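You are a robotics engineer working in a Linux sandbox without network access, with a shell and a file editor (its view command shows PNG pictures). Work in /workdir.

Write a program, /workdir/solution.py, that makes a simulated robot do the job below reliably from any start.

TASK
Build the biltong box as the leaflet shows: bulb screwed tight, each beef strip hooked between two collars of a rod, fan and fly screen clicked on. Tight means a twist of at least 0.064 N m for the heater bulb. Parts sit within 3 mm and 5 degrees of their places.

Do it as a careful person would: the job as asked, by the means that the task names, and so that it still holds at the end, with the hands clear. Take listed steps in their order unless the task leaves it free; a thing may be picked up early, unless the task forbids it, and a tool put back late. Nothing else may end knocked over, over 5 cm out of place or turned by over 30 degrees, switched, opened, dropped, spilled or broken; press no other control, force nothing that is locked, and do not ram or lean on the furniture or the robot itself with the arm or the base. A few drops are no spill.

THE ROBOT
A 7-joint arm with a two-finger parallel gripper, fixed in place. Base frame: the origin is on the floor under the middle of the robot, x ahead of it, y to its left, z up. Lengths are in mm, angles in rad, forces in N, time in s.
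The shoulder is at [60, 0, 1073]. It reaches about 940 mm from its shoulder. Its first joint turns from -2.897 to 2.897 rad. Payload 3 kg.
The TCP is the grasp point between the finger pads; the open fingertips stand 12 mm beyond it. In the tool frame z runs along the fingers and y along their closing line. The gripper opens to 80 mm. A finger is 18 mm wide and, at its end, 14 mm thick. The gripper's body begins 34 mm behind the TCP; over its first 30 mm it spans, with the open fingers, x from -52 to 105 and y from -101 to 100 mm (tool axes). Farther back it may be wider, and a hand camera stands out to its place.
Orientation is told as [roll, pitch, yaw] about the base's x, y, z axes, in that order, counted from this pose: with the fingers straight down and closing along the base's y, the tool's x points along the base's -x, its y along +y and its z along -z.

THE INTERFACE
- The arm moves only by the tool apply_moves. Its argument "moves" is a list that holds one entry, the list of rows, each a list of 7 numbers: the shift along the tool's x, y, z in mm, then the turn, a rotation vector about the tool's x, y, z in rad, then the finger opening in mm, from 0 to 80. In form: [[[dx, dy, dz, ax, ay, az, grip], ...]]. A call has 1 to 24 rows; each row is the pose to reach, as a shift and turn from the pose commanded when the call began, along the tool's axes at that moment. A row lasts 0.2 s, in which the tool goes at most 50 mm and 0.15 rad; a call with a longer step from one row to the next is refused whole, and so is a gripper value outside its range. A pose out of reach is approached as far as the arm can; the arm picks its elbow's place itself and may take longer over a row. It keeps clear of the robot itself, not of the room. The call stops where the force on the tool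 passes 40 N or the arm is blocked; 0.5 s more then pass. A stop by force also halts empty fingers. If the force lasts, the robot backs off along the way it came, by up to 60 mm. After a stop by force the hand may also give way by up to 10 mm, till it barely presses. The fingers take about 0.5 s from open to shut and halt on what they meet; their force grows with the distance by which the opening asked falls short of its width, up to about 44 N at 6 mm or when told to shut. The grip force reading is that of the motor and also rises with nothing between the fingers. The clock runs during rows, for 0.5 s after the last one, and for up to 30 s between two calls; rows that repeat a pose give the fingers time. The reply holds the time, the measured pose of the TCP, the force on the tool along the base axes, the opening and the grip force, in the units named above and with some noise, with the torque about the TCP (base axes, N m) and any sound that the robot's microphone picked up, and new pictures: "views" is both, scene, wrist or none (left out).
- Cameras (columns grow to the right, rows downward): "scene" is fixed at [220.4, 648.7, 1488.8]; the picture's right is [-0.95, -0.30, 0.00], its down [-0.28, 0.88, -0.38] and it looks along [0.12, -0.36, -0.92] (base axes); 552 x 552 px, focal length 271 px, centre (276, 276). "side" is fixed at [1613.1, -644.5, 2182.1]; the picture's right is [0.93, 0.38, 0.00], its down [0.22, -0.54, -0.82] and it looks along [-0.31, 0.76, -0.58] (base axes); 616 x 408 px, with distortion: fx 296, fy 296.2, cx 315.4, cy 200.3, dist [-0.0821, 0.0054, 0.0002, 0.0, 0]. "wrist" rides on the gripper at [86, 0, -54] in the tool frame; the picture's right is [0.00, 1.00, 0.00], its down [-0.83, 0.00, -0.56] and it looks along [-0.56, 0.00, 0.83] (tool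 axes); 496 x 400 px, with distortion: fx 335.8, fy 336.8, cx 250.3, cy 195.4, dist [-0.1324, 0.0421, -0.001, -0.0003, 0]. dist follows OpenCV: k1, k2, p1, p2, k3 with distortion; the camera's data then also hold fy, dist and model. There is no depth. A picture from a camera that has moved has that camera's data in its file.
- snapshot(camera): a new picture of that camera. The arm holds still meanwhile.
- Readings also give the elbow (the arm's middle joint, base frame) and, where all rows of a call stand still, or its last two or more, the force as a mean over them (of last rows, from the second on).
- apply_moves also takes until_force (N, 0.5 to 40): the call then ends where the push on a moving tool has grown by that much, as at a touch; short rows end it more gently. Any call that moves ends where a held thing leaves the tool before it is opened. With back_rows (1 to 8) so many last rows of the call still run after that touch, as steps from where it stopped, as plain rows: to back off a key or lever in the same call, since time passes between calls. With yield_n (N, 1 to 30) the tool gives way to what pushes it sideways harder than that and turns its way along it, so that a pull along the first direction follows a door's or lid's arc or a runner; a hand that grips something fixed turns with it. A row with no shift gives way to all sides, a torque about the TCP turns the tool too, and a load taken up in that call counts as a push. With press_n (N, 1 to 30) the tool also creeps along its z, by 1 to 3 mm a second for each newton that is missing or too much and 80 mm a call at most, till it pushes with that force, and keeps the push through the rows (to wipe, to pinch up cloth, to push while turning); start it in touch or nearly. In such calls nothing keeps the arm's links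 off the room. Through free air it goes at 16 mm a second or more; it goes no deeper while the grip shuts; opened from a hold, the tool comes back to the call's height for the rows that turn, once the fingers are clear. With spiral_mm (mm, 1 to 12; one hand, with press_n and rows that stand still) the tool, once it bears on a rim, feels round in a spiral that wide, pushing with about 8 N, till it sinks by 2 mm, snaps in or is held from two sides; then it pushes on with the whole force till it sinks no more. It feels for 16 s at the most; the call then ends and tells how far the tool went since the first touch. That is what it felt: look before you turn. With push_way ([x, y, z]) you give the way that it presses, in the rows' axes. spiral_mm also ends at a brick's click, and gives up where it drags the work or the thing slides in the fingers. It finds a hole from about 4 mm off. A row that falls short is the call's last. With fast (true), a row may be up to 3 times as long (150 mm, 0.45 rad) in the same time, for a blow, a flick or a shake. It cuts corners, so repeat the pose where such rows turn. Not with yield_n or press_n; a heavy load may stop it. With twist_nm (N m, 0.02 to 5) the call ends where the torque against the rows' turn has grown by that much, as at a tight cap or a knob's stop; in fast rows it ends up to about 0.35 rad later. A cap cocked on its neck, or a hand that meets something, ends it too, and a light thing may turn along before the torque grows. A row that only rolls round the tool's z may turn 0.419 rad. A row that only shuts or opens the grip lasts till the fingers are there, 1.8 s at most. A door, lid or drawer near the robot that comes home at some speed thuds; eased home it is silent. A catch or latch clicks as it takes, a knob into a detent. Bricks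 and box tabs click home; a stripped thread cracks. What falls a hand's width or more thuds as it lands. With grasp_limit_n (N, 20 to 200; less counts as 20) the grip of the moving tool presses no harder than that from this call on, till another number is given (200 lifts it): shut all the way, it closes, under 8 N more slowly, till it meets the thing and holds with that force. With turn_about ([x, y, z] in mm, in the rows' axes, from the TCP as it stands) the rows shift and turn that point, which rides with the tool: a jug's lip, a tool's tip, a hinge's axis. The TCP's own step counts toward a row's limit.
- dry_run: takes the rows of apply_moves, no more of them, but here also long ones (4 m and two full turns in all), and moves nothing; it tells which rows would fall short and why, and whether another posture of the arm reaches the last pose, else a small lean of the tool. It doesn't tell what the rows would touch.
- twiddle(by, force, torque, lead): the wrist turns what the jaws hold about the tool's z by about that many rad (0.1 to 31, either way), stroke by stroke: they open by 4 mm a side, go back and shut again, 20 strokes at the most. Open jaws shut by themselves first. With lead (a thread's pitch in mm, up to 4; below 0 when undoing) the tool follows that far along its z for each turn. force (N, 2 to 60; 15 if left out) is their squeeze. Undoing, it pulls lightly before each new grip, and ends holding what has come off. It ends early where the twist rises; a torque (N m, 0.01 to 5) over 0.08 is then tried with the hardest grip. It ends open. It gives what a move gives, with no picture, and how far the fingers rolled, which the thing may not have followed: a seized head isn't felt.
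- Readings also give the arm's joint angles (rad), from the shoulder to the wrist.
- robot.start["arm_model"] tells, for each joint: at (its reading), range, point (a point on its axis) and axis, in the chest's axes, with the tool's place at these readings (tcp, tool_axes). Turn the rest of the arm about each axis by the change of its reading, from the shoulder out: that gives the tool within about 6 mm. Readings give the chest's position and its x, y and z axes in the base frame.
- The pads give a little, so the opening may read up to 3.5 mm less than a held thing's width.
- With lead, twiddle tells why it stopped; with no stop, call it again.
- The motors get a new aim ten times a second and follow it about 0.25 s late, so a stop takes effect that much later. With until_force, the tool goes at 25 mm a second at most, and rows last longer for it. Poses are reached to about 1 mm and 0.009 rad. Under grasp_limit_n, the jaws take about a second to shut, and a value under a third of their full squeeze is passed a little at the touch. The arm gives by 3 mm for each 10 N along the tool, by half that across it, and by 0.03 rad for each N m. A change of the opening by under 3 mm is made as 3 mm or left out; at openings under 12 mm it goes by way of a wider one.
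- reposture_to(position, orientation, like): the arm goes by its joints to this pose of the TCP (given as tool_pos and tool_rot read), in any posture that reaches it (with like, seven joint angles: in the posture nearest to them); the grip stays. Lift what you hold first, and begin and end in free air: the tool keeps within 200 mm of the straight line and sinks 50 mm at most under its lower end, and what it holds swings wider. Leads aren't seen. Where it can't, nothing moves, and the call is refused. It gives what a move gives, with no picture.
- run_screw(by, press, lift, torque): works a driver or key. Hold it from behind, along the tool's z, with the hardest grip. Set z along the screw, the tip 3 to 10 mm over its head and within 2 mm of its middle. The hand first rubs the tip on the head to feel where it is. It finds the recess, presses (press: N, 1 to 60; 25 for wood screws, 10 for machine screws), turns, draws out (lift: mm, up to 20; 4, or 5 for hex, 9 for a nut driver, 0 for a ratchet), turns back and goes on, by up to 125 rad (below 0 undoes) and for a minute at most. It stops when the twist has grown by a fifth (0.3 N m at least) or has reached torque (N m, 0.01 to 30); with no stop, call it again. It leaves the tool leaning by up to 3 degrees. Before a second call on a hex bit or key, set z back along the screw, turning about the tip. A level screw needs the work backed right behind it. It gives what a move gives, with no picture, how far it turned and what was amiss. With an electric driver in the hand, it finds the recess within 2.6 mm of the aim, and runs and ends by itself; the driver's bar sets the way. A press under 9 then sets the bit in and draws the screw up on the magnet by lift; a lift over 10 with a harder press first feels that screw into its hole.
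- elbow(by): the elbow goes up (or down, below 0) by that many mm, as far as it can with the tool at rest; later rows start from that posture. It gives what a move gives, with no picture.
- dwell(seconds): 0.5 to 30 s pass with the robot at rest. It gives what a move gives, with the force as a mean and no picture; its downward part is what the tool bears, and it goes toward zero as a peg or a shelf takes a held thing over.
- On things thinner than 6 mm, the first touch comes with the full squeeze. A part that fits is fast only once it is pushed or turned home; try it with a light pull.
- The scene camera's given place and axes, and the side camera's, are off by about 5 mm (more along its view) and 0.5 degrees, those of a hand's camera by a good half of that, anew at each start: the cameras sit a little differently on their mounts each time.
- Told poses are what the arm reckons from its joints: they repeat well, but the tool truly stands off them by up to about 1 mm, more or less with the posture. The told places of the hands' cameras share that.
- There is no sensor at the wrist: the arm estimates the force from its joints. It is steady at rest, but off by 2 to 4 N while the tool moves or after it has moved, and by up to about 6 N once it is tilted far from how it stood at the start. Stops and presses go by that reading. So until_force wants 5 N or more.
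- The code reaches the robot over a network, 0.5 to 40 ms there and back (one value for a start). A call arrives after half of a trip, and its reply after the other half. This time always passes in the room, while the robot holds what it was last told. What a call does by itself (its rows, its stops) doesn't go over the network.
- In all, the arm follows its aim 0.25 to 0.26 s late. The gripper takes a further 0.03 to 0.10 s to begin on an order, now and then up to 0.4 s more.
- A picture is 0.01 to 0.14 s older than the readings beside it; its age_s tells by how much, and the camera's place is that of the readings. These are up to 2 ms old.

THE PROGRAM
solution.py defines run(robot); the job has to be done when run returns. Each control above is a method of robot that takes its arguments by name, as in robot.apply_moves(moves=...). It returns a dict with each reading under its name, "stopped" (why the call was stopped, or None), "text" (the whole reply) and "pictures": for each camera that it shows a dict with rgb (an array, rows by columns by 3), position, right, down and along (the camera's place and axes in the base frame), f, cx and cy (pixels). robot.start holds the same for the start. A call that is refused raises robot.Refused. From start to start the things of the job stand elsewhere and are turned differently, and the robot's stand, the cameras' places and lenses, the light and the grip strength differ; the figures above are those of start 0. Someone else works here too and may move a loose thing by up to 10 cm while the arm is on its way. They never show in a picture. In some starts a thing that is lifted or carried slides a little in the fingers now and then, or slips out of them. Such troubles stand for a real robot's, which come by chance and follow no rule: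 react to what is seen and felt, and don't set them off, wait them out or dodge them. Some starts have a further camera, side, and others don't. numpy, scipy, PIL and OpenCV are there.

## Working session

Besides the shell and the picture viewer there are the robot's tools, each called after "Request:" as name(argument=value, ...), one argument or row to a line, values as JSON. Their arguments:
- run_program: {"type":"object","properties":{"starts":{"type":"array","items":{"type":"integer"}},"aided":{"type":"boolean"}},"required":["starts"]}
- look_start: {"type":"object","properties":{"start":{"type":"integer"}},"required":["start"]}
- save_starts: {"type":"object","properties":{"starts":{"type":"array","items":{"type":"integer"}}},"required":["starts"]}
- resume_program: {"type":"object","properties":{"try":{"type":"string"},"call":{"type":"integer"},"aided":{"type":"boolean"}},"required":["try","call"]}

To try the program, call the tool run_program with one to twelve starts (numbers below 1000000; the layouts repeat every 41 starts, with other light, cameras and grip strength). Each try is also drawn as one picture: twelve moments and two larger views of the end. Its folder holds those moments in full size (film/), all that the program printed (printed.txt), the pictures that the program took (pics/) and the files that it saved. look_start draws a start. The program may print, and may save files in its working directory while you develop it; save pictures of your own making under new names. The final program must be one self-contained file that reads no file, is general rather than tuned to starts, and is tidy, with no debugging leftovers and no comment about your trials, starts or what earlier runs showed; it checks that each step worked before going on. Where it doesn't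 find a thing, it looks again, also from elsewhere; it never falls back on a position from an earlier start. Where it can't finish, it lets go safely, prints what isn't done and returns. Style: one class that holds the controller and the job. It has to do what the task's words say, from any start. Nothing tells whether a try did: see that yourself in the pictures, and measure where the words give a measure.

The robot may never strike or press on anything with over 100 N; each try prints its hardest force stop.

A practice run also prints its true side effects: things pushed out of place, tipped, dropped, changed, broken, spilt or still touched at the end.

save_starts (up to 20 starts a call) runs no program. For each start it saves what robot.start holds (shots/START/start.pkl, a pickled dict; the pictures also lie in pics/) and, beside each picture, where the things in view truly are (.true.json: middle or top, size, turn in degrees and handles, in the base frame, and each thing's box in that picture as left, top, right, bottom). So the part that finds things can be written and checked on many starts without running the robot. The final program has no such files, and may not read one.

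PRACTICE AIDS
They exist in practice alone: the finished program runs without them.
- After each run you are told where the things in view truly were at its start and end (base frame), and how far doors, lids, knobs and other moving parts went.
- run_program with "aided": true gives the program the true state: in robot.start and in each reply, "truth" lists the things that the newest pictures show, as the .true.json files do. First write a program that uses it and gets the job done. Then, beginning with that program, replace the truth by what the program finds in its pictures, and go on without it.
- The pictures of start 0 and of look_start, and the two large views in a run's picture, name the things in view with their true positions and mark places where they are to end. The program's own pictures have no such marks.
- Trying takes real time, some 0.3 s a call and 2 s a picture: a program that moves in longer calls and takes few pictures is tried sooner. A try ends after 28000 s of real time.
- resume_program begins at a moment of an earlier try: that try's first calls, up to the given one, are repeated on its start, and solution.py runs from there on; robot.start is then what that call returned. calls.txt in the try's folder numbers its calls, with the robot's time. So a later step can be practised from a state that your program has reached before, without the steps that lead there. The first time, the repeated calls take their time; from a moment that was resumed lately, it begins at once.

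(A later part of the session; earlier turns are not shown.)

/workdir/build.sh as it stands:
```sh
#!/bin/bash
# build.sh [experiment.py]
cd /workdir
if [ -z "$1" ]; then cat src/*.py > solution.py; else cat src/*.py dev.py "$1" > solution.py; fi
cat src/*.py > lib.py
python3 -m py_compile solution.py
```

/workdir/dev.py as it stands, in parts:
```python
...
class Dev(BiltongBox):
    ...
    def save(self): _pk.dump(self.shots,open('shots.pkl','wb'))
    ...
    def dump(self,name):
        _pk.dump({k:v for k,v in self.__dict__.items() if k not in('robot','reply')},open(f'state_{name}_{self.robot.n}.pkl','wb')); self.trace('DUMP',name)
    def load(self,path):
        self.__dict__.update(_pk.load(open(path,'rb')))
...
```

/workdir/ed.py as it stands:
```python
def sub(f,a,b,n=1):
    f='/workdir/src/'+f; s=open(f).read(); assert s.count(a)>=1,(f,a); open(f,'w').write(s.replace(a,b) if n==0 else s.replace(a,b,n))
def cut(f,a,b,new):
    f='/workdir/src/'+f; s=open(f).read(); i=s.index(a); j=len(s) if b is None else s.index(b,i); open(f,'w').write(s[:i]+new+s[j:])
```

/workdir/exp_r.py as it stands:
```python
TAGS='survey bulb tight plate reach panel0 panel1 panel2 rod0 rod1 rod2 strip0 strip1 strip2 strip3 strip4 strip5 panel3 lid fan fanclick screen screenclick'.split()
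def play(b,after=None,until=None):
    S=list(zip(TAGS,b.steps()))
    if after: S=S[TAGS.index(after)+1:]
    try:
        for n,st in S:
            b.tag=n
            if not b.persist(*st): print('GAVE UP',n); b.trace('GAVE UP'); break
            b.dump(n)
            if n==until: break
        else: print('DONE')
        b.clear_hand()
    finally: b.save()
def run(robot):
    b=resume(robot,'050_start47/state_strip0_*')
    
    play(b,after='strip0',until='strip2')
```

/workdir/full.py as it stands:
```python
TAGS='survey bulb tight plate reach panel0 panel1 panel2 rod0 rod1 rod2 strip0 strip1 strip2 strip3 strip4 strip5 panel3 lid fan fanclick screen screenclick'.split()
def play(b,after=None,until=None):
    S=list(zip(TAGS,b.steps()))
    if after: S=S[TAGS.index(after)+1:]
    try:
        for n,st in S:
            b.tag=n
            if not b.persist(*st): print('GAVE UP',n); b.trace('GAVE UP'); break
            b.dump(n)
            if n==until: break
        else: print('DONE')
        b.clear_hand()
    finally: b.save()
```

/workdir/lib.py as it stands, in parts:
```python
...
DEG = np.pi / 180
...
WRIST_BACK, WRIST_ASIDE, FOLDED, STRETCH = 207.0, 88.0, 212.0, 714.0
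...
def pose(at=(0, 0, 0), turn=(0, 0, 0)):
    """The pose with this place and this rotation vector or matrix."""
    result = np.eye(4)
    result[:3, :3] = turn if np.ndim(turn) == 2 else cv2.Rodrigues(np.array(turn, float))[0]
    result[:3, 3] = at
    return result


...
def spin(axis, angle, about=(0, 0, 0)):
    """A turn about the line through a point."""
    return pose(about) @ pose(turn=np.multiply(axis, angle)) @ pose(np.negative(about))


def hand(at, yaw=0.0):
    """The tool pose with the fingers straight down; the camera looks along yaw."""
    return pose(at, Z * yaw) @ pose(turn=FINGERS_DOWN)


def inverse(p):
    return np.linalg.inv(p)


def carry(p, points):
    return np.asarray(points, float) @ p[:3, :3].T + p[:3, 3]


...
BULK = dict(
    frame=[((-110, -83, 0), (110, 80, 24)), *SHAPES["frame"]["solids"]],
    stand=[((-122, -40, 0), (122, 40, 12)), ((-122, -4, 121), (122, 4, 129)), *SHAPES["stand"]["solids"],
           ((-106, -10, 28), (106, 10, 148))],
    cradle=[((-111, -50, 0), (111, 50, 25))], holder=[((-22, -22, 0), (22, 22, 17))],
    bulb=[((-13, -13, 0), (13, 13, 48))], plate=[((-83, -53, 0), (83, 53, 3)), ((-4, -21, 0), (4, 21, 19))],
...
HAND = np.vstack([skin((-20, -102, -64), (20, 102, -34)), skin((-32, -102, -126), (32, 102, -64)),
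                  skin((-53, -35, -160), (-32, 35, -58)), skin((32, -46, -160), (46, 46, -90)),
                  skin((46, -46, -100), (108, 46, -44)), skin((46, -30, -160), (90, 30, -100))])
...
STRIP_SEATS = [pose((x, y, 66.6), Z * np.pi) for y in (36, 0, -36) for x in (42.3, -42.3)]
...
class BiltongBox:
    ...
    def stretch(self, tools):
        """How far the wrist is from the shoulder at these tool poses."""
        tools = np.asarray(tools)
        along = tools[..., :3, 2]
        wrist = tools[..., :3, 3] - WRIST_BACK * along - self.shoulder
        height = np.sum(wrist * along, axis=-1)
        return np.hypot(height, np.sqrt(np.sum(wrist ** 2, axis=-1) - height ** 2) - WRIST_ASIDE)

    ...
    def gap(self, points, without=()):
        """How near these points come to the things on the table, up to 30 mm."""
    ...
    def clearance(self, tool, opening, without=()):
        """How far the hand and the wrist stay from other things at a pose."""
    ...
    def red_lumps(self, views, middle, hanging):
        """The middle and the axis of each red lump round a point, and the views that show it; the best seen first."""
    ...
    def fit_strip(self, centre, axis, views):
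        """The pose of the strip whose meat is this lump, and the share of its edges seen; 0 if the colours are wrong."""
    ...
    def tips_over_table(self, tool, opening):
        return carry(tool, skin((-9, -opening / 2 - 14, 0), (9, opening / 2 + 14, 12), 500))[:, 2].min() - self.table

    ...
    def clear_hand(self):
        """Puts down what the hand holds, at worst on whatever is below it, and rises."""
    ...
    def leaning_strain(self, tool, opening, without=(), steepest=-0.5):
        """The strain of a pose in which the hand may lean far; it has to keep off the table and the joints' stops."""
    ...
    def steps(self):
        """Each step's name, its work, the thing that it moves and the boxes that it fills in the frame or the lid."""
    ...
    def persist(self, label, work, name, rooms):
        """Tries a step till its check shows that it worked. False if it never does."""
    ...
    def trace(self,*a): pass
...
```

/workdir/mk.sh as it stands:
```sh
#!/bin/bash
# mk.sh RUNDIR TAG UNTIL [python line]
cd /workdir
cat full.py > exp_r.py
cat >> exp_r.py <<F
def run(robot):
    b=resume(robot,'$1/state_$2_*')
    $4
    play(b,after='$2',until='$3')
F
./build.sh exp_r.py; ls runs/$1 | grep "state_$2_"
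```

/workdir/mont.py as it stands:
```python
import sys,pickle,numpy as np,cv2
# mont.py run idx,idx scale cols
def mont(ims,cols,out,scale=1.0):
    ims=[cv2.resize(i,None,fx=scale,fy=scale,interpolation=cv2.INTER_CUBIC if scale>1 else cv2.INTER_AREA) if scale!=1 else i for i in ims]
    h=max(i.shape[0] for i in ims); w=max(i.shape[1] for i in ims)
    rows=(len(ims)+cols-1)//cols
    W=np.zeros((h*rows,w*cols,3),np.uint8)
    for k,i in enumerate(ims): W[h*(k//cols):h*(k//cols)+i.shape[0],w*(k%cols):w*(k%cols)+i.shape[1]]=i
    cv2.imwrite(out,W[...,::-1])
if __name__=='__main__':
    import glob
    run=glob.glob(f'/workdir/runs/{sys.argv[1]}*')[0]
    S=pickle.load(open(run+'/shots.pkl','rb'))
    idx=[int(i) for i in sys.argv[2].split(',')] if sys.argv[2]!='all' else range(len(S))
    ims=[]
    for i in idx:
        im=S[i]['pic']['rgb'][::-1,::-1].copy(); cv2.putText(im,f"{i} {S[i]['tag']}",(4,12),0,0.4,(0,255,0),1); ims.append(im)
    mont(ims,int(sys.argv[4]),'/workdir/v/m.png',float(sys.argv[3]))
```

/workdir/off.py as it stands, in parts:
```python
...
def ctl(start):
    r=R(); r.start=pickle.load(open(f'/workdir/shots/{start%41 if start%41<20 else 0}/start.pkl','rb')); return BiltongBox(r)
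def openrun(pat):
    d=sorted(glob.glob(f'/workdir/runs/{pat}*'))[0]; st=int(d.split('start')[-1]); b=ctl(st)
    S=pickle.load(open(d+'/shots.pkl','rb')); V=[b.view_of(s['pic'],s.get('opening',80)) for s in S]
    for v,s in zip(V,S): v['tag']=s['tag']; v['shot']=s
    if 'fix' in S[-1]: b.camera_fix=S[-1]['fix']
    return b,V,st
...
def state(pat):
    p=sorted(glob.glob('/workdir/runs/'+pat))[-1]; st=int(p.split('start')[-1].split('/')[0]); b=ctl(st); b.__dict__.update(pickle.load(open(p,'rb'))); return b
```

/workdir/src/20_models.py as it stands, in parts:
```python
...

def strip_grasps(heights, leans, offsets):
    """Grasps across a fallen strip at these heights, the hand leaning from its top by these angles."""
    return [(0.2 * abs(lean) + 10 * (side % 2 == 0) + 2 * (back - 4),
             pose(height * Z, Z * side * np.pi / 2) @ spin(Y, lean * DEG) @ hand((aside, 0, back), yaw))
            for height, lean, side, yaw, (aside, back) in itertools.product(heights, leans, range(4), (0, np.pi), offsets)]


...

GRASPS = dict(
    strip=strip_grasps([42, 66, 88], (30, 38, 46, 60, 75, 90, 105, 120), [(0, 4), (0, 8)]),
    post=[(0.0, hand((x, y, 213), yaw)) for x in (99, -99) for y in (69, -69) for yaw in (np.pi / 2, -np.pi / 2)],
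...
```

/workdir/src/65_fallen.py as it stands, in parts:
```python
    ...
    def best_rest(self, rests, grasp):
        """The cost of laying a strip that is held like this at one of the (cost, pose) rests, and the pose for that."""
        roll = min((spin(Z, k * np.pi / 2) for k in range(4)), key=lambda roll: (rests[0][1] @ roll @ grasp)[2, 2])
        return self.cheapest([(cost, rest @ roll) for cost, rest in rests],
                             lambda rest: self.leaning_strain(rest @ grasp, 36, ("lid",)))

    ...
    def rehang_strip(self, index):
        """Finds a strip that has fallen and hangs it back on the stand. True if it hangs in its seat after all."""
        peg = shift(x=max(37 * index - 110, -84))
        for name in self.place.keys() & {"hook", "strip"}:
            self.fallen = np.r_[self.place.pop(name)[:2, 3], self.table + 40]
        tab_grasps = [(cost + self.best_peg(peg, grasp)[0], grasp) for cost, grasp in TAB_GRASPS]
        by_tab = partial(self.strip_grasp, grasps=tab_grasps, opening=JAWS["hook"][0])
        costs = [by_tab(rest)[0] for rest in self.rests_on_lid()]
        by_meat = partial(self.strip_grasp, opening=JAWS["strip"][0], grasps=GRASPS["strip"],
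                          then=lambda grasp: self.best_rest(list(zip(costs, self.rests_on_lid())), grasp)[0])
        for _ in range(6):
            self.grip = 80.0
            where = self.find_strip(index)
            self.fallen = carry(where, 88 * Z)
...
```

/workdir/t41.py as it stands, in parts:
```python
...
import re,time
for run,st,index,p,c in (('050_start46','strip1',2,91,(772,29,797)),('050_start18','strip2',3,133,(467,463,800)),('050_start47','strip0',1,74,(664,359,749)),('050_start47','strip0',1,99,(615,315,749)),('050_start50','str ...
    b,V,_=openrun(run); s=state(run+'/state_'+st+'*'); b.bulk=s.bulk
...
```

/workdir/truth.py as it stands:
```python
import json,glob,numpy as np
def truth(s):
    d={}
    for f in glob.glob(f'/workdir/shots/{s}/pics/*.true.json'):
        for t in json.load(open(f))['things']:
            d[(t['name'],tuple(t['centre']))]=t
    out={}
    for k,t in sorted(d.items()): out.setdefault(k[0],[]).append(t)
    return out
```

Request:
resume_program(
  try="runs/050_start47",
  call=394,
  aided=true,
)

```text
start 47: the program ran to its end; ended at 1319 s after 255 calls; force stops 0; side effects: none; picture: runs/051_start47/film.png
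truly, at the start (base frame, mm): biltong box frame middle [536.0, 470.0, 852.0], turned -45.0 degrees; drip plate middle [643.0, 281.0, 749.0], turned 43.0 degrees; notched end panel middle [342.0, 692.0, 852.0], turned -74.0 degrees; notched end panel middle [380.0, 702.0, 852.0], turned -74.0 degrees; clear front panel middle [419.0, 713.0, 852.0], turned -74.0 degrees; white back panel middle [457.0, 724.0, 852.0], turned -74.0 degrees; hanging rod middle [341.0, 339.0, 758.0], turned -64.0 degrees; hanging rod middle [373.0, 355.0, 758.0], turned -64.0 degrees; hanging rod middle [405.0, 371.0, 758.0], turned -64.0 degrees; hooked beef strip middle [677.0, 130.0, 828.0], turned 46.0 degrees; hooked beef strip middle [702.0, 157.0, 828.0], turned 46.0 degrees; hooked beef strip middle [728.0, 183.0, 828.0], turned 46.0 degrees; hooked beef strip middle [754.0, 210.0, 828.0], turned 46.0 degrees; hooked beef strip middle [779.0, 237.0, 828.0], turned 46.0 degrees; hooked beef strip middle [805.0, 263.0, 828.0], turned 46.0 degrees; biltong box lid middle [199.0, 561.0, 754.0], turned -71.0 degrees
truly, at the end (base frame, mm): biltong box frame middle [537.0, 470.0, 852.0], turned -45.0 degrees; drip plate middle [539.0, 471.0, 823.0], turned -45.0 degrees; notched end panel middle [608.0, 401.0, 864.0], turned -136.0 degrees; notched end panel middle [469.0, 542.0, 864.0], turned -135.0 degrees; clear front panel middle [404.0, 693.0, 852.0], turned -93.0 degrees; white back panel middle [587.0, 520.0, 864.0], turned 135.0 degrees; hanging rod middle [565.0, 497.0, 932.0], turned 135.0 degrees; hanging rod middle [538.0, 472.0, 932.0], turned 135.0 degrees; hanging rod middle [513.0, 446.0, 932.0], turned 135.0 degrees; hooked beef strip middle [595.0, 467.0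, 895.0], turned 135.0 degrees; hooked beef strip middle [535.0, 527.0, 895.0], turned 135.0 degrees; hooked beef strip middle [569.0, 441.0, 895.0], turned 135.0 degrees; hooked beef strip middle [754.0, 210.0, 828.0], turned 46.0 degrees; hooked beef strip middle [779.0, 236.0, 828.0], turned 46.0 degrees; hooked beef strip middle [805.0, 263.0, 828.0], turned 46.0 degrees; biltong box lid middle [199.0, 561.0, 754.0], turned -71.0 degrees
strip 2: the hook slipped out of the fingers
```

```bash
cd /workdir && ./S 051 | cut -c1-1500; ls runs | tail -3
```

```text
== 051_start47
  strip1@614 c22 g22 <409 p1 NOTE row 12: the held thing left the tool heard: thud> <409 p1 TROUBLE strip 2 the hook slipped out of the fingers> E37 FOUND5v0.70[639.29,352.58,758.72]up0.19p15 E53 g17 LAY79.48 E47 FOUND5v0.79[279.2,502.65,768.59]up-0.04p26 g23 LAY41.85 E19 FOUND5v0.77[175.14,469.09,768.88]up-0.03p37 BY151.54 E27 g23 E250 hung-0.5 c22 g23 E31 hung-0.3 sits0.67(-1,1,1)p44
  strip2@648 E45 c3 g22 E37 hung2.2 sits0.57(-1,1,0)p49
050_start52
050_start53
051_start47
```

```bash
cd /workdir && ./mk.sh 050_start46 strip1 strip3
```

```text
state_strip1_490.pkl
```

Request:
resume_program(
  try="runs/050_start46",
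  call=490,
  aided=true,
)

```text
start 46: the program ran to its end; ended at 1874 s after 527 calls; force stops 0; side effects: none; picture: runs/052_start46/film.png
truly, at the start (base frame, mm): biltong box frame middle [789.0, 142.0, 852.0], turned 79.0 degrees; drip plate middle [728.0, -66.0, 749.0], turned 0.0 degrees; notched end panel middle [770.0, 380.0, 852.0], turned -88.0 degrees; notched end panel middle [810.0, 381.0, 852.0], turned -88.0 degrees; clear front panel middle [850.0, 383.0, 852.0], turned -88.0 degrees; white back panel middle [889.0, 384.0, 852.0], turned -88.0 degrees; hanging rod middle [542.0, 137.0, 758.0], turned -100.0 degrees; hanging rod middle [578.0, 131.0, 758.0], turned -100.0 degrees; hanging rod middle [613.0, 125.0, 758.0], turned -100.0 degrees; hooked beef strip middle [632.0, -195.0, 828.0], turned -4.0 degrees; hooked beef strip middle [668.0, -197.0, 828.0], turned -4.0 degrees; hooked beef strip middle [705.0, -200.0, 828.0], turned -4.0 degrees; hooked beef strip middle [742.0, -202.0, 828.0], turned -4.0 degrees; hooked beef strip middle [779.0, -204.0, 828.0], turned -4.0 degrees; hooked beef strip middle [816.0, -207.0, 828.0], turned -4.0 degrees; biltong box lid middle [618.0, 430.0, 754.0], turned -74.0 degrees
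truly, at the end (base frame, mm): biltong box frame middle [775.0, 163.0, 852.0], turned 83.0 degrees; drip plate middle [775.0, 162.0, 823.0], turned 83.0 degrees; notched end panel middle [786.0, 261.0, 864.0], turned 173.0 degrees; notched end panel middle [763.0, 64.0, 864.0], turned 173.0 degrees; clear front panel middle [809.0, 376.0, 852.0], turned -100.0 degrees; white back panel middle [706.0, 171.0, 864.0], turned -97.0 degrees; hanging rod middle [739.0, 166.0, 932.0], turned -97.0 degrees; hanging rod middle [775.0, 163.0, 932.0], turned -97.0 degrees; hanging rod middle [810.0, 159.0, 932.0], turned -97.0 degrees; hooked beef strip middle [744.0, 209.0, 895.0], turned -97.0 degrees; hooked beef strip middle [734.0, 126.0, 895.0], turned -97.0 degrees; hooked beef strip middle [742.0, -202.0, 828.0], turned -4.0 degrees; hooked beef strip middle [779.0, -204.0, 828.0], turned -4.0 degrees; hooked beef strip middle [816.0, -206.0, 828.0], turned -4.0 degrees; biltong box lid middle [598.0, 424.0, 754.0], turned -90.0 degrees; small round fan middle [517.0, -168.0, 755.0], turned -82.0 degrees
strip 3: the hook slipped out of the fingers
strip 3: the fallen strip is out of reach
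strip 3: the fallen strip is out of reach
strip 3: the fallen strip is out of reach
strip 3: the fallen strip is out of reach
GAVE UP strip2
```

```bash
cd /workdir && ./S 052 | cut -c1-2500; ./mk.sh 050_start18 strip2 strip4
```

```text
== 052_start46
  ... E33 c7 E55 g21 <509 p1 NOTE row 17: the held thing left the tool heard: thud> <509 p1 TROUBLE strip 3 the hook slipped out of the fingers> E42 E40 FOUND5v0.56[770.26,28.17,797.13]up0.93p15 SHOVE frame 334.52[19.35, -4.93, 0.67]4.51 c6 E37 E34 FOUND5v0.61[774.86,29.88,795.01]upp26 SHOVE frame 343.92[12.42, -10.76, 0.27]3.34 c6 E42 E37 FOUND5v0.53[780.98,32.27,791.78]up0.83p37 FOUND4v0.61[781.33,32.98,791.21]up0.84p37 SHOVE frame 354.63[6.15, -12.98, -0.0]-2.28 c5 E30 E33 FOUND5v0.59[781.35,32.95,790.35]up0.82p49 SHOVE frame 349.02[3.17, -7.8, -0.0]-0.13 c5 E32 E33 FOUND5v0.59[781.14,33.24,790.04]up0.82p61 SHOVE frame 349.16[2.69, -7.68, 0.0]-0.04 c5 E31 E34 FOUND5v0.56[779.88,33.43,789.82]upp73 <809 p75 TROUBLE strip 3 the fallen strip is out of reach> E46 E47 FOUND5v0.59[779.87,33.25,789.94]upp89 SHOVE frame 347.29[2.84, -7.56, 0.0]-0.12 c5 E30 E34 FOUND5v0.58[779.76,33.49,789.22]upp100 <911 p102 TROUBLE strip 3 the fallen strip is out of reach> E50 E46 FOUND5v0.57[780.05,33.39,789.42]upp116 <963 p117 TROUBLE strip 3 the fallen strip is out of reach> E50 E47 FOUND5v0.54[779.69,33.35,789.73]upp131 FOUND5v0.54[779.69,33.35,789.73]upp131 FOUND4v0.61[779.57,33.26,789.85]upp131 <1015 p132 TROUBLE strip 3 the fallen strip is out of reach> <1016 p132 GAVE UP>
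state_strip2_686.pkl
```

Request:
resume_program(
  try="runs/050_start18",
  call=686,
  aided=true,
)

```text
start 18: the program ran to its end; ended at 1885 s after 216 calls; force stops 0; side effects: none; picture: runs/053_start18/film.png
truly, at the start (base frame, mm): biltong box frame middle [434.0, 557.0, 852.0], turned -130.0 degrees; drip plate middle [584.0, 423.0, 749.0], turned -127.0 degrees; notched end panel middle [323.0, 775.0, 852.0], turned -46.0 degrees; notched end panel middle [352.0, 803.0, 852.0], turned -46.0 degrees; clear front panel middle [380.0, 831.0, 852.0], turned -46.0 degrees; white back panel middle [409.0, 858.0, 852.0], turned -46.0 degrees; hanging rod middle [242.0, 404.0, 758.0], turned -37.0 degrees; hanging rod middle [264.0, 432.0, 758.0], turned -37.0 degrees; hanging rod middle [286.0, 461.0, 758.0], turned -37.0 degrees; hooked beef strip middle [584.0, 244.0, 828.0], turned 44.0 degrees; hooked beef strip middle [611.0, 269.0, 828.0], turned 44.0 degrees; hooked beef strip middle [637.0, 295.0, 828.0], turned 44.0 degrees; hooked beef strip middle [664.0, 321.0, 828.0], turned 44.0 degrees; hooked beef strip middle [690.0, 347.0, 828.0], turned 44.0 degrees; hooked beef strip middle [716.0, 373.0, 828.0], turned 44.0 degrees; biltong box lid middle [142.0, 746.0, 754.0], turned -56.0 degrees
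truly, at the end (base frame, mm): biltong box frame middle [416.0, 536.0, 852.0], turned -129.0 degrees; drip plate middle [416.0, 534.0, 823.0], turned 51.0 degrees; notched end panel middle [354.0, 459.0, 864.0], turned -39.0 degrees; notched end panel middle [480.0, 612.0, 864.0], turned -39.0 degrees; clear front panel middle [353.0, 798.0, 852.0], turned -58.0 degrees; white back panel middle [471.0, 491.0, 864.0], turned -129.0 degrees; hanging rod middle [444.0, 512.0, 932.0], turned -129.0 degrees; hanging rod middle [417.0, 535.0, 932.0], turned -129.0 degrees; hanging rod middle [389.0, 558.0, 932.0], turned -129.0 degrees; hooked beef strip middle [418.0, 481.0, 895.0], turned 51.0 degrees; hooked beef strip middle [471.0, 546.0, 895.0], turned 51.0 degrees; hooked beef strip middle [390.0, 503.0, 895.0], turned 51.0 degrees; hooked beef strip middle [444.0, 569.0, 895.0], turned 51.0 degrees; hooked beef strip middle [363.0, 526.0, 895.0], turned 51.0 degrees; biltong box lid middle [142.0, 746.0, 754.0], turned -56.0 degrees; small round fan middle [474.0, 343.0, 755.0], turned -44.0 degrees
strip 4: the hook slipped out of the fingers
```

```bash
cd /workdir && ./S 053 | cut -c1-2500
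```

```text
== 053_start18
  strip3@868 c1 g21 <701 p1 NOTE row 12: the held thing left the tool heard: thud> <701 p1 TROUBLE strip 4 the hook slipped out of the fingers> E35 FOUND5v0.59[476.4,462.87,798.42]up0.97p15 g17 LAY281.53 E20 E68 E34 E56 FOUND5v0.39[187.46,682.61,762.01]up-0.08p26 FOUND5v0.39[187.43,682.59,762.01]up-0.08p26 FOUND5v0.80[145.24,653.62,765.54]up0.07p26 BY179.38 E50 g32 E16 HELD(-0.0,-0.0,0.0,0.0)p27 hung0.7 c5 g21 E44 hung-0.1 sits0.34(1,0,-0)p33 sits0.44(0,1,0)p34
  strip4@901 E64 c1 g21 hung-0.6 sits0.4(0,0,-0)p39
```

```bash
cd /workdir && python3 mont.py 052_start46 11,12,13,14,15,131 1 3 && ls v/m.png
```

```text
v/m.png
```

View /workdir/runs/052_start46/film.png

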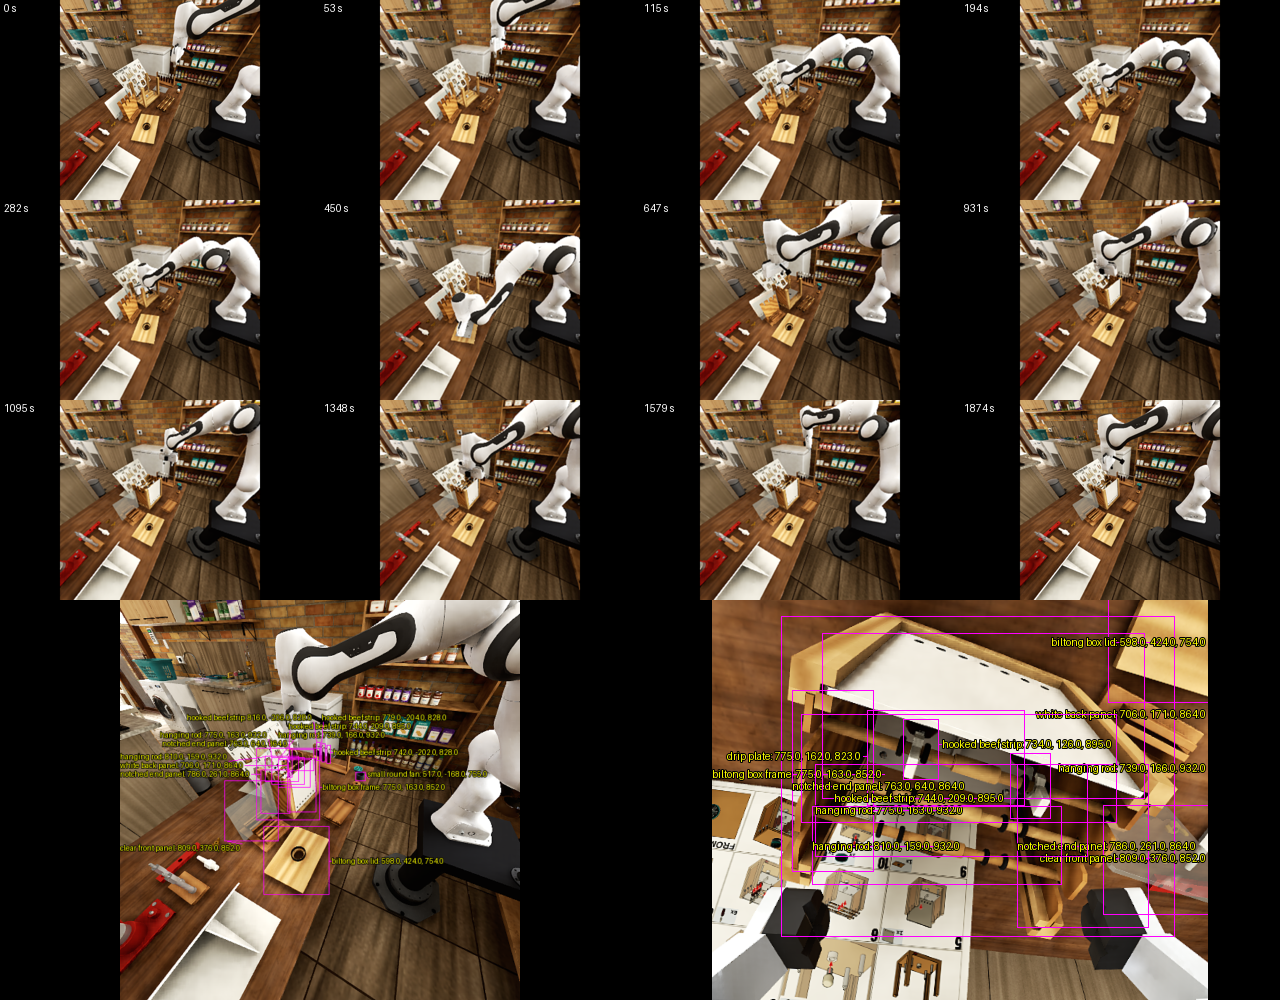

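View /workdir/v/m.png

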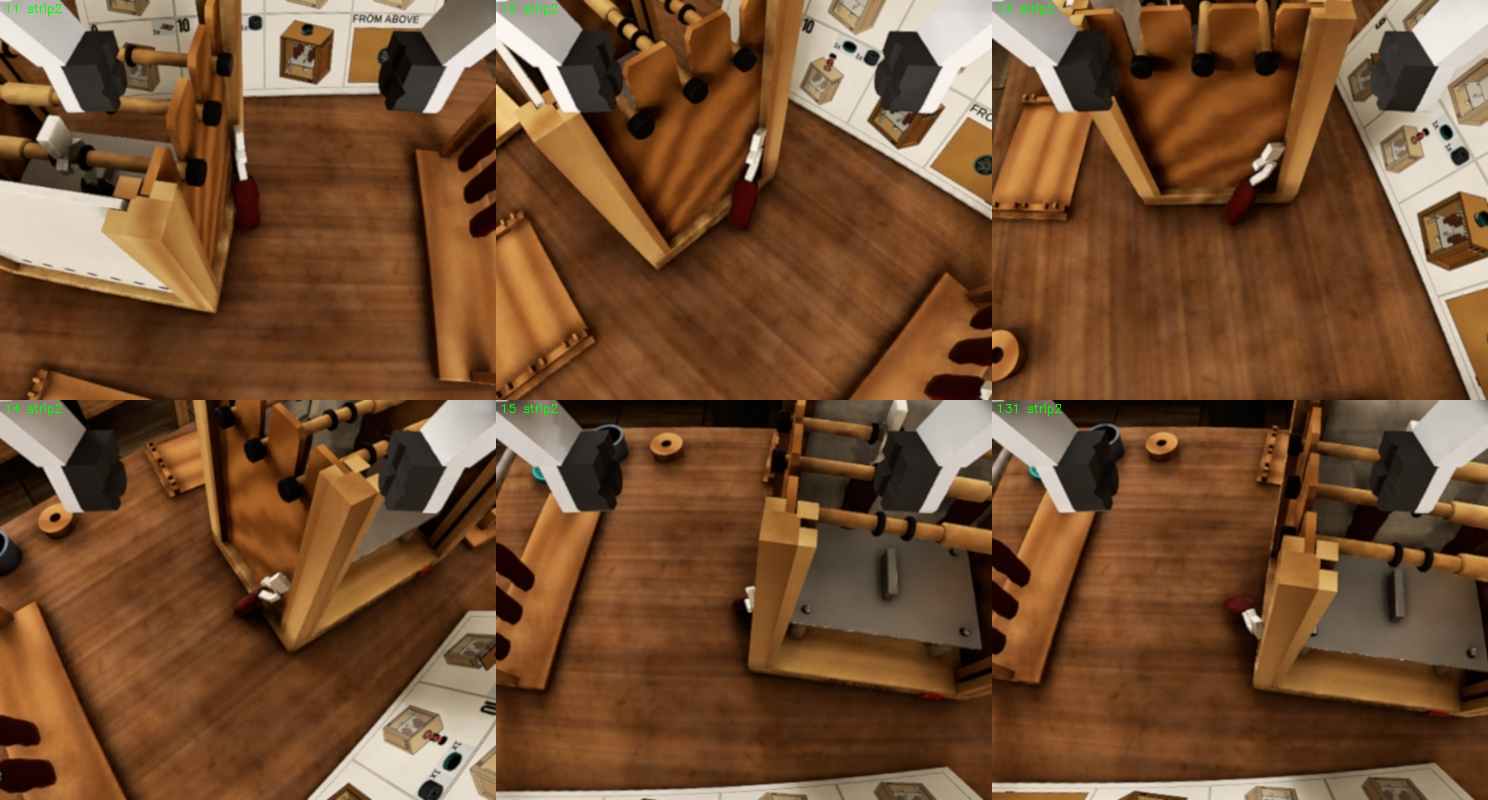

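```bash
cd /workdir && cat > t42.py <<'E'
from off import *
import re,time,pickle
C=[]
for run,st,index,p,c in (('050_start46','strip1',2,91,(772,29,797)),('052_start46','strip1',2,131,(779,33,790)),('050_start18','strip2',3,133,(467,463,800)),('050_start47','strip0',1,74,(664,359,749)),('050_start47','strip0',1,99,(615,315,749)),('050_start50','strip0',1,72,(586,243,792)),('048_start15','rod2',0,74,(626,297,748))):
    b,V,n=openrun(run); s=state(run.replace('052','050')+'/state_'+st+'*'); b.bulk=s.bulk
    b.place={k:v for k,v in V[p]['shot']['place'].items()}
    b.bulk['frame']=b.bulk['frame']+[((101*s_,-43,185),(112*s_,43,199)) if s_>0 else ((-112,-43,185),(-101,43,199)) for s_ in (1,-1)]
    b.bulk["stand"] = BULK["stand"][:-1] + [carry(peg, box) for peg in b.pegs[index + 1:] for box in BULK["hook"]]
    hanging=[b.place['frame']@x for x in STRIP_SEATS[:index]]+[b.place['stand']@q for q in b.pegs[index+1:]]
    w,q=b.fit_strip(*b.red_lumps(V[p-4:p+1],np.array(c,float),hanging)[0])
    for k in ('hook','strip'): b.place.pop(k,None)
    C.append((run,n,index,b.place,b.bulk,w))
pickle.dump(C,open('cases.pkl','wb'))
E
python3 t42.py; cat > t43.py <<'E'
from off import *
import time,collections
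for run,n,index,place,bulk,w in pickle.load(open('cases.pkl','rb')):
    b=ctl(n); b.place=dict(place); b.bulk=bulk
    L=inverse(place['frame'])@w
    print(run,'foot',carry(L,29*Z),'tab',carry(L,141*Z),'x',L[:3,0])
    b.place['strip']=w
    why=collections.Counter(); ok=[]
    for h,lean,side,yaw,back in itertools.product((42,66,88),(20,30,38,46,60,75,90,105,120),range(12),(0,np.pi),(4,8)):
        g=pose(h*Z,Z*side*np.pi/6)@spin(Y,lean*DEG)@hand((0,0,back),yaw); t=w@g
        if t[2,2]>-0.5: why['steep']+=1; continue
        if b.tips_over_table(t,36)<-5: why['tips']+=1; continue
        s=b.leaning_strain(t,36,('strip',))
        if s<np.inf: ok.append((round(s),h,lean,side*30,round(yaw),back)); continue
        if b.stretch(t)>STRETCH: why['reach']+=1
        elif b.gap(carry(t,HAND))<1: why['hand']+=1
        elif b.clearance(t,36,('strip',))<=1: why['clear']+=1
        else: why['other']+=1
    print('  ',dict(why),len(ok),sorted(ok)[:8])
E
python3 t43.py
```

```text
050_start46 foot [-126.    -13.31    1.46] tab [-111.76  -48.08  106.97] x [-0.94 -0.35  0.01]
   {'tips': 56, 'hand': 355, 'reach': 216, 'steep': 660, 'clear': 7} 2 [(32, 66, 46, 330, 3, 8), (36, 88, 46, 330, 3, 8)]
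052_start46 foot [-144.08   13.04    2.08] tab [-114.09  -47.71   91.27] x [-0.91 -0.42  0.02]
   {'tips': 130, 'reach': 156, 'hand': 264, 'steep': 732, 'clear': 9} 5 [(26, 66, 46, 330, 3, 8), (34, 88, 60, 330, 3, 8), (35, 66, 46, 330, 3, 4), (52, 88, 75, 330, 0, 8), (59, 88, 75, 330, 0, 4)]
050_start18 foot [25.01 91.19  1.07] tab [ 24.33  78.61 112.36] x [-1.    0.01 -0.  ]
   {'hand': 622, 'reach': 18, 'steep': 648, 'clear': 4} 4 [(32, 88, 38, 270, 3, 8), (32, 88, 46, 270, 3, 8), (36, 66, 46, 270, 3, 8), (38, 88, 60, 270, 3, 8)]
050_start47 foot [210.95 -29.55   2.41] tab [128.56  45.61  12.73] x [-0.67 -0.74 -0.01]
   {'steep': 984, 'tips': 242, 'hand': 56, 'clear': 3, 'reach': 10} 1 [(45, 66, 120, 90, 0, 8)]
050_start47 foot [208.41 -94.99   2.28] tab [125.33 -20.66  13.11] x [-0.66 -0.75  0.03]
   {'steep': 984, 'tips': 250, 'hand': 51, 'clear': 11} 0 []
050_start50 foot [172.11   0.41   3.7 ] tab [110.38  12.46  96.37] x [-0.73  0.41 -0.54]
   {'hand': 435, 'tips': 112, 'steep': 720, 'clear': 16, 'reach': 6} 7 [(12, 88, 60, 210, 3, 8), (14, 88, 60, 210, 3, 4), (26, 88, 75, 180, 3, 8), (33, 88, 75, 180, 3, 4), (38, 66, 90, 180, 0, 4), (43, 88, 90, 210, 0, 4), (46, 66, 90, 180, 0, 8)]
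048_start15 foot [-154.94   34.47    4.27] tab [-246.6   -29.4    12.17] x [ 0.57 -0.82 -0.  ]
   {'steep': 1008, 'tips': 210, 'hand': 64, 'reach': 10, 'clear': 4} 0 []
```

```bash
cd /workdir && python3 - <<'E'
from ed import *
cut('20_models.py','def strip_grasps','GRASPS = dict(\n    strip','''def strip_grasps(heights, leans, sides, offsets):
    """Grasps across a fallen strip at these heights, the hand leaning from its top by these angles to these sides."""
    return [(0.2 * lean + 10 * (side % 180 != 90) + 2 * (back - 4),
             pose(height * Z, Z * side * DEG) @ spin(Y, lean * DEG) @ hand((aside, 0, back), yaw))
            for height, lean, side, yaw, (aside, back) in itertools.product(heights, leans, sides, (0, np.pi), offsets)]


TAB_GRASPS = strip_grasps([141], range(0, 65, 8), range(0, 360, 90), [(0, 4), (4, 4), (0, 8)])

''')
sub('20_models.py','(30, 38, 46, 60, 75, 90, 105, 120), [(0, 4), (0, 8)])','(30, 38, 46, 60, 75, 90, 105, 120), range(0, 360, 30), [(0, 4), (0, 8)])')
sub('65_fallen.py','roll = min((spin(Z, k * np.pi / 2) for k in range(4))','roll = min((spin(Z, k * np.pi / 6) for k in range(12))')
E
./mk.sh 050_start46 strip1 strip3; sed -i 's/^TAB_GRASPS/TAB_GRASPS/' src/20_models.py; grep -n "TAB_GRASPS\|strip=strip_grasps" src/20_models.py; awk '/took hook/{f=1} f' runs/050_start44/log.txt | head -20 | cut -c1-150; sed -n 395,420p runs/050_start47/calls.txt | cut -c1-160
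```

```text
state_strip1_490.pkl
211:TAB_GRASPS = strip_grasps([141], range(0, 65, 8), range(0, 360, 90), [(0, 4), (4, 4), (0, 8)])
214:    strip=strip_grasps([42, 66, 88], (30, 38, 46, 60, 75, 90, 105, 120), range(0, 360, 30), [(0, 4), (0, 8)]),
[364 p53] took hook z 146.4 F [-0.4  0.3  1.7] T [ 0.02 -0.2   0.06] op 12.5 24.0 q3 0.12  
[370 p54] held hook 0.49 0.51 0.36 0.98
[370 p54] TRUE hook [-0.35  0.   -0.7 ]
[370 p54] frame 0.66 [468.25 452.85 739.8 ] yaw 139.80 z [0.0, 0.0, 1.0]
[374 p55] held hook 0.49 0.49 -0.09 1.01
[374 p55] TRUE hook [-0.86  0.18 -0.9 ]
[379 p55] hung -0.1 z 213.1 F [0.7 2.1 2.1] T [-0.09  0.02  0.  ] op 12.5 23.9 q3 0.35 stopped in row 9: the force on the 
[384 p56] sits hook 0.49 [-0.21  0.7   0.68] yaw 0.32 z [0.0013, 0.0014, 1.0]
[384 p56] DUMP strip0
[387 p57] hook 0.85 [660.27 141.29 740.02] yaw 47.10 z [0.014, -0.0041, 0.9999]
[387 p57] hook 0.66 [662.17 139.95 739.99] yaw -132.68 z [0.0021, 0.0039, 1.0]
[387 p57] chose hook 21.83 [  0.   0. 147.] yaw 180.00 z [0.0, 0.0, -1.0]
[391 p58] hook 0.8 [659.56 142.53 739.69] yaw 47.66 z [0.0216, -0.0146, 0.9997]
[395 p58] took hook z 147.1 F [ 1.4 -0.3  0.6] T [ 0.11 -0.12 -0.05] op 12.5 24.3 q3 0.17  
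[401 p59] held hook 0.47 0.51 0.18 0.85
[401 p59] TRUE hook [-0.48 -0.3  -0.66]
[401 p59] frame 0.63 [468.04 452.79 739.8 ] yaw 139.84 z [0.0, 0.0, 1.0]
[405 p60] held hook 0.51 0.51 0.33 0.83
[405 p60] TRUE hook [-0.36 -0.47 -0.26]
[410 p60] hung -0.26 z 213.6 F [0.4 1.5 1.6] T [-0.06  0.    0.02] op 12.5 23.7 q3 0.29 stopped in row 9: the force on the 
395 850.6 s apply_moves
396 851.5 s apply_moves
397 851.5 s snapshot
398 854.1 s apply_moves
399 855.5 s apply_moves
400 856.4 s apply_moves
401 856.5 s snapshot
402 857.2 s apply_moves
403 860.3 s apply_moves
404 863.2 s apply_moves
405 864.5 s apply_moves
406 865.6 s apply_moves
407 867.0 s apply_moves
408 868.5 s apply_moves
409 871.2 s apply_moves
410 872.0 s apply_moves
411 876.1 s apply_moves
412 877.0 s apply_moves
413 877.1 s snapshot
414 878.8 s apply_moves
415 879.7 s apply_moves
416 879.7 s snapshot
417 882.4 s apply_moves
418 883.3 s apply_moves
419 883.4 s snapshot
420 886.5 s apply_moves
```

Request:
resume_program(
  try="runs/050_start46",
  call=490,
  aided=true,
)

```text
start 46: the program ran to its end; ended at 1191 s after 69 calls; force stops 0; side effects: none; picture: runs/054_start46/film.png
truly, at the start (base frame, mm): biltong box frame middle [789.0, 142.0, 852.0], turned 79.0 degrees; drip plate middle [728.0, -66.0, 749.0], turned 0.0 degrees; notched end panel middle [770.0, 380.0, 852.0], turned -88.0 degrees; notched end panel middle [810.0, 381.0, 852.0], turned -88.0 degrees; clear front panel middle [850.0, 383.0, 852.0], turned -88.0 degrees; white back panel middle [889.0, 384.0, 852.0], turned -88.0 degrees; hanging rod middle [542.0, 137.0, 758.0], turned -100.0 degrees; hanging rod middle [578.0, 131.0, 758.0], turned -100.0 degrees; hanging rod middle [613.0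, 125.0, 758.0], turned -100.0 degrees; hooked beef strip middle [632.0, -195.0, 828.0], turned -4.0 degrees; hooked beef strip middle [668.0, -197.0, 828.0], turned -4.0 degrees; hooked beef strip middle [705.0, -200.0, 828.0], turned -4.0 degrees; hooked beef strip middle [742.0, -202.0, 828.0], turned -4.0 degrees; hooked beef strip middle [779.0, -204.0, 828.0], turned -4.0 degrees; hooked beef strip middle [816.0, -207.0, 828.0], turned -4.0 degrees; biltong box lid middle [618.0, 430.0, 754.0], turned -74.0 degrees
truly, at the end (base frame, mm): biltong box frame middle [755.0, 150.0, 852.0], turned 83.0 degrees; drip plate middle [753.0, 149.0, 823.0], turned 83.0 degrees; notched end panel middle [767.0, 248.0, 864.0], turned 173.0 degrees; notched end panel middle [742.0, 51.0, 864.0], turned 173.0 degrees; clear front panel middle [809.0, 376.0, 852.0], turned -100.0 degrees; white back panel middle [685.0, 158.0, 864.0], turned -97.0 degrees; hanging rod middle [718.0, 154.0, 932.0], turned -97.0 degrees; hanging rod middle [754.0, 149.0, 932.0], turned -97.0 degrees; hanging rod middle [790.0, 145.0, 932.0], turned -97.0 degrees; hooked beef strip middle [723.0, 197.0, 895.0], turned -97.0 degrees; hooked beef strip middle [713.0, 113.0, 895.0], turned -97.0 degrees; hooked beef strip middle [759.0, 193.0, 895.0], turned -97.0 degrees; hooked beef strip middle [749.0, 109.0, 895.0], turned -97.0 degrees; hooked beef strip middle [779.0, -204.0, 828.0], turned -4.0 degrees; hooked beef strip middle [816.0, -206.0, 828.0], turned -4.0 degrees; biltong box lid middle [598.0, 424.0, 754.0], turned -90.0 degrees
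```

```bash
cd /workdir && ./S 054 | cut -c1-2500
```

```text
== 054_start46
  strip2@525 E33 c7 E58 g23 hung0.4 sits0.47(0,1,1)p4
  strip3@558 E56 c3 g21 hung0.3 sits0.61(-1,1,0)p9
```

```bash
cd /workdir && cat > exp_d.py <<'E'
TAGS='survey bulb tight plate reach panel0 panel1 panel2 rod0 rod1 rod2 strip0 strip1 strip2 strip3 strip4 strip5 panel3 lid fan fanclick screen screenclick'.split()
def play(b,after=None,until=None,drop=lambda n:[]):
    S=list(zip(TAGS,b.steps()))
    if after: S=S[TAGS.index(after)+1:]
    try:
        for n,st in S:
            b.tag=n; b.robot.drops=drop(n)
            if b.robot.drops: b.trace('NOTE','drop',b.robot.drops)
            if not b.persist(*st): print('GAVE UP',n); b.trace('GAVE UP'); break
            b.dump(n)
            if n==until: break
        else: print('DONE')
        b.robot.drops=[]
        b.clear_hand()
    finally: b.save()
def run(robot):
    rng=np.random.default_rng(int(robot.start['pictures']['wrist']['rgb'].sum())%100000)
    play(Dev(robot),drop=lambda n:[('hook',int(rng.integers(13,30)))] if n.startswith('strip') else [])
E
./build.sh exp_d.py
```

```text
(no output)
```

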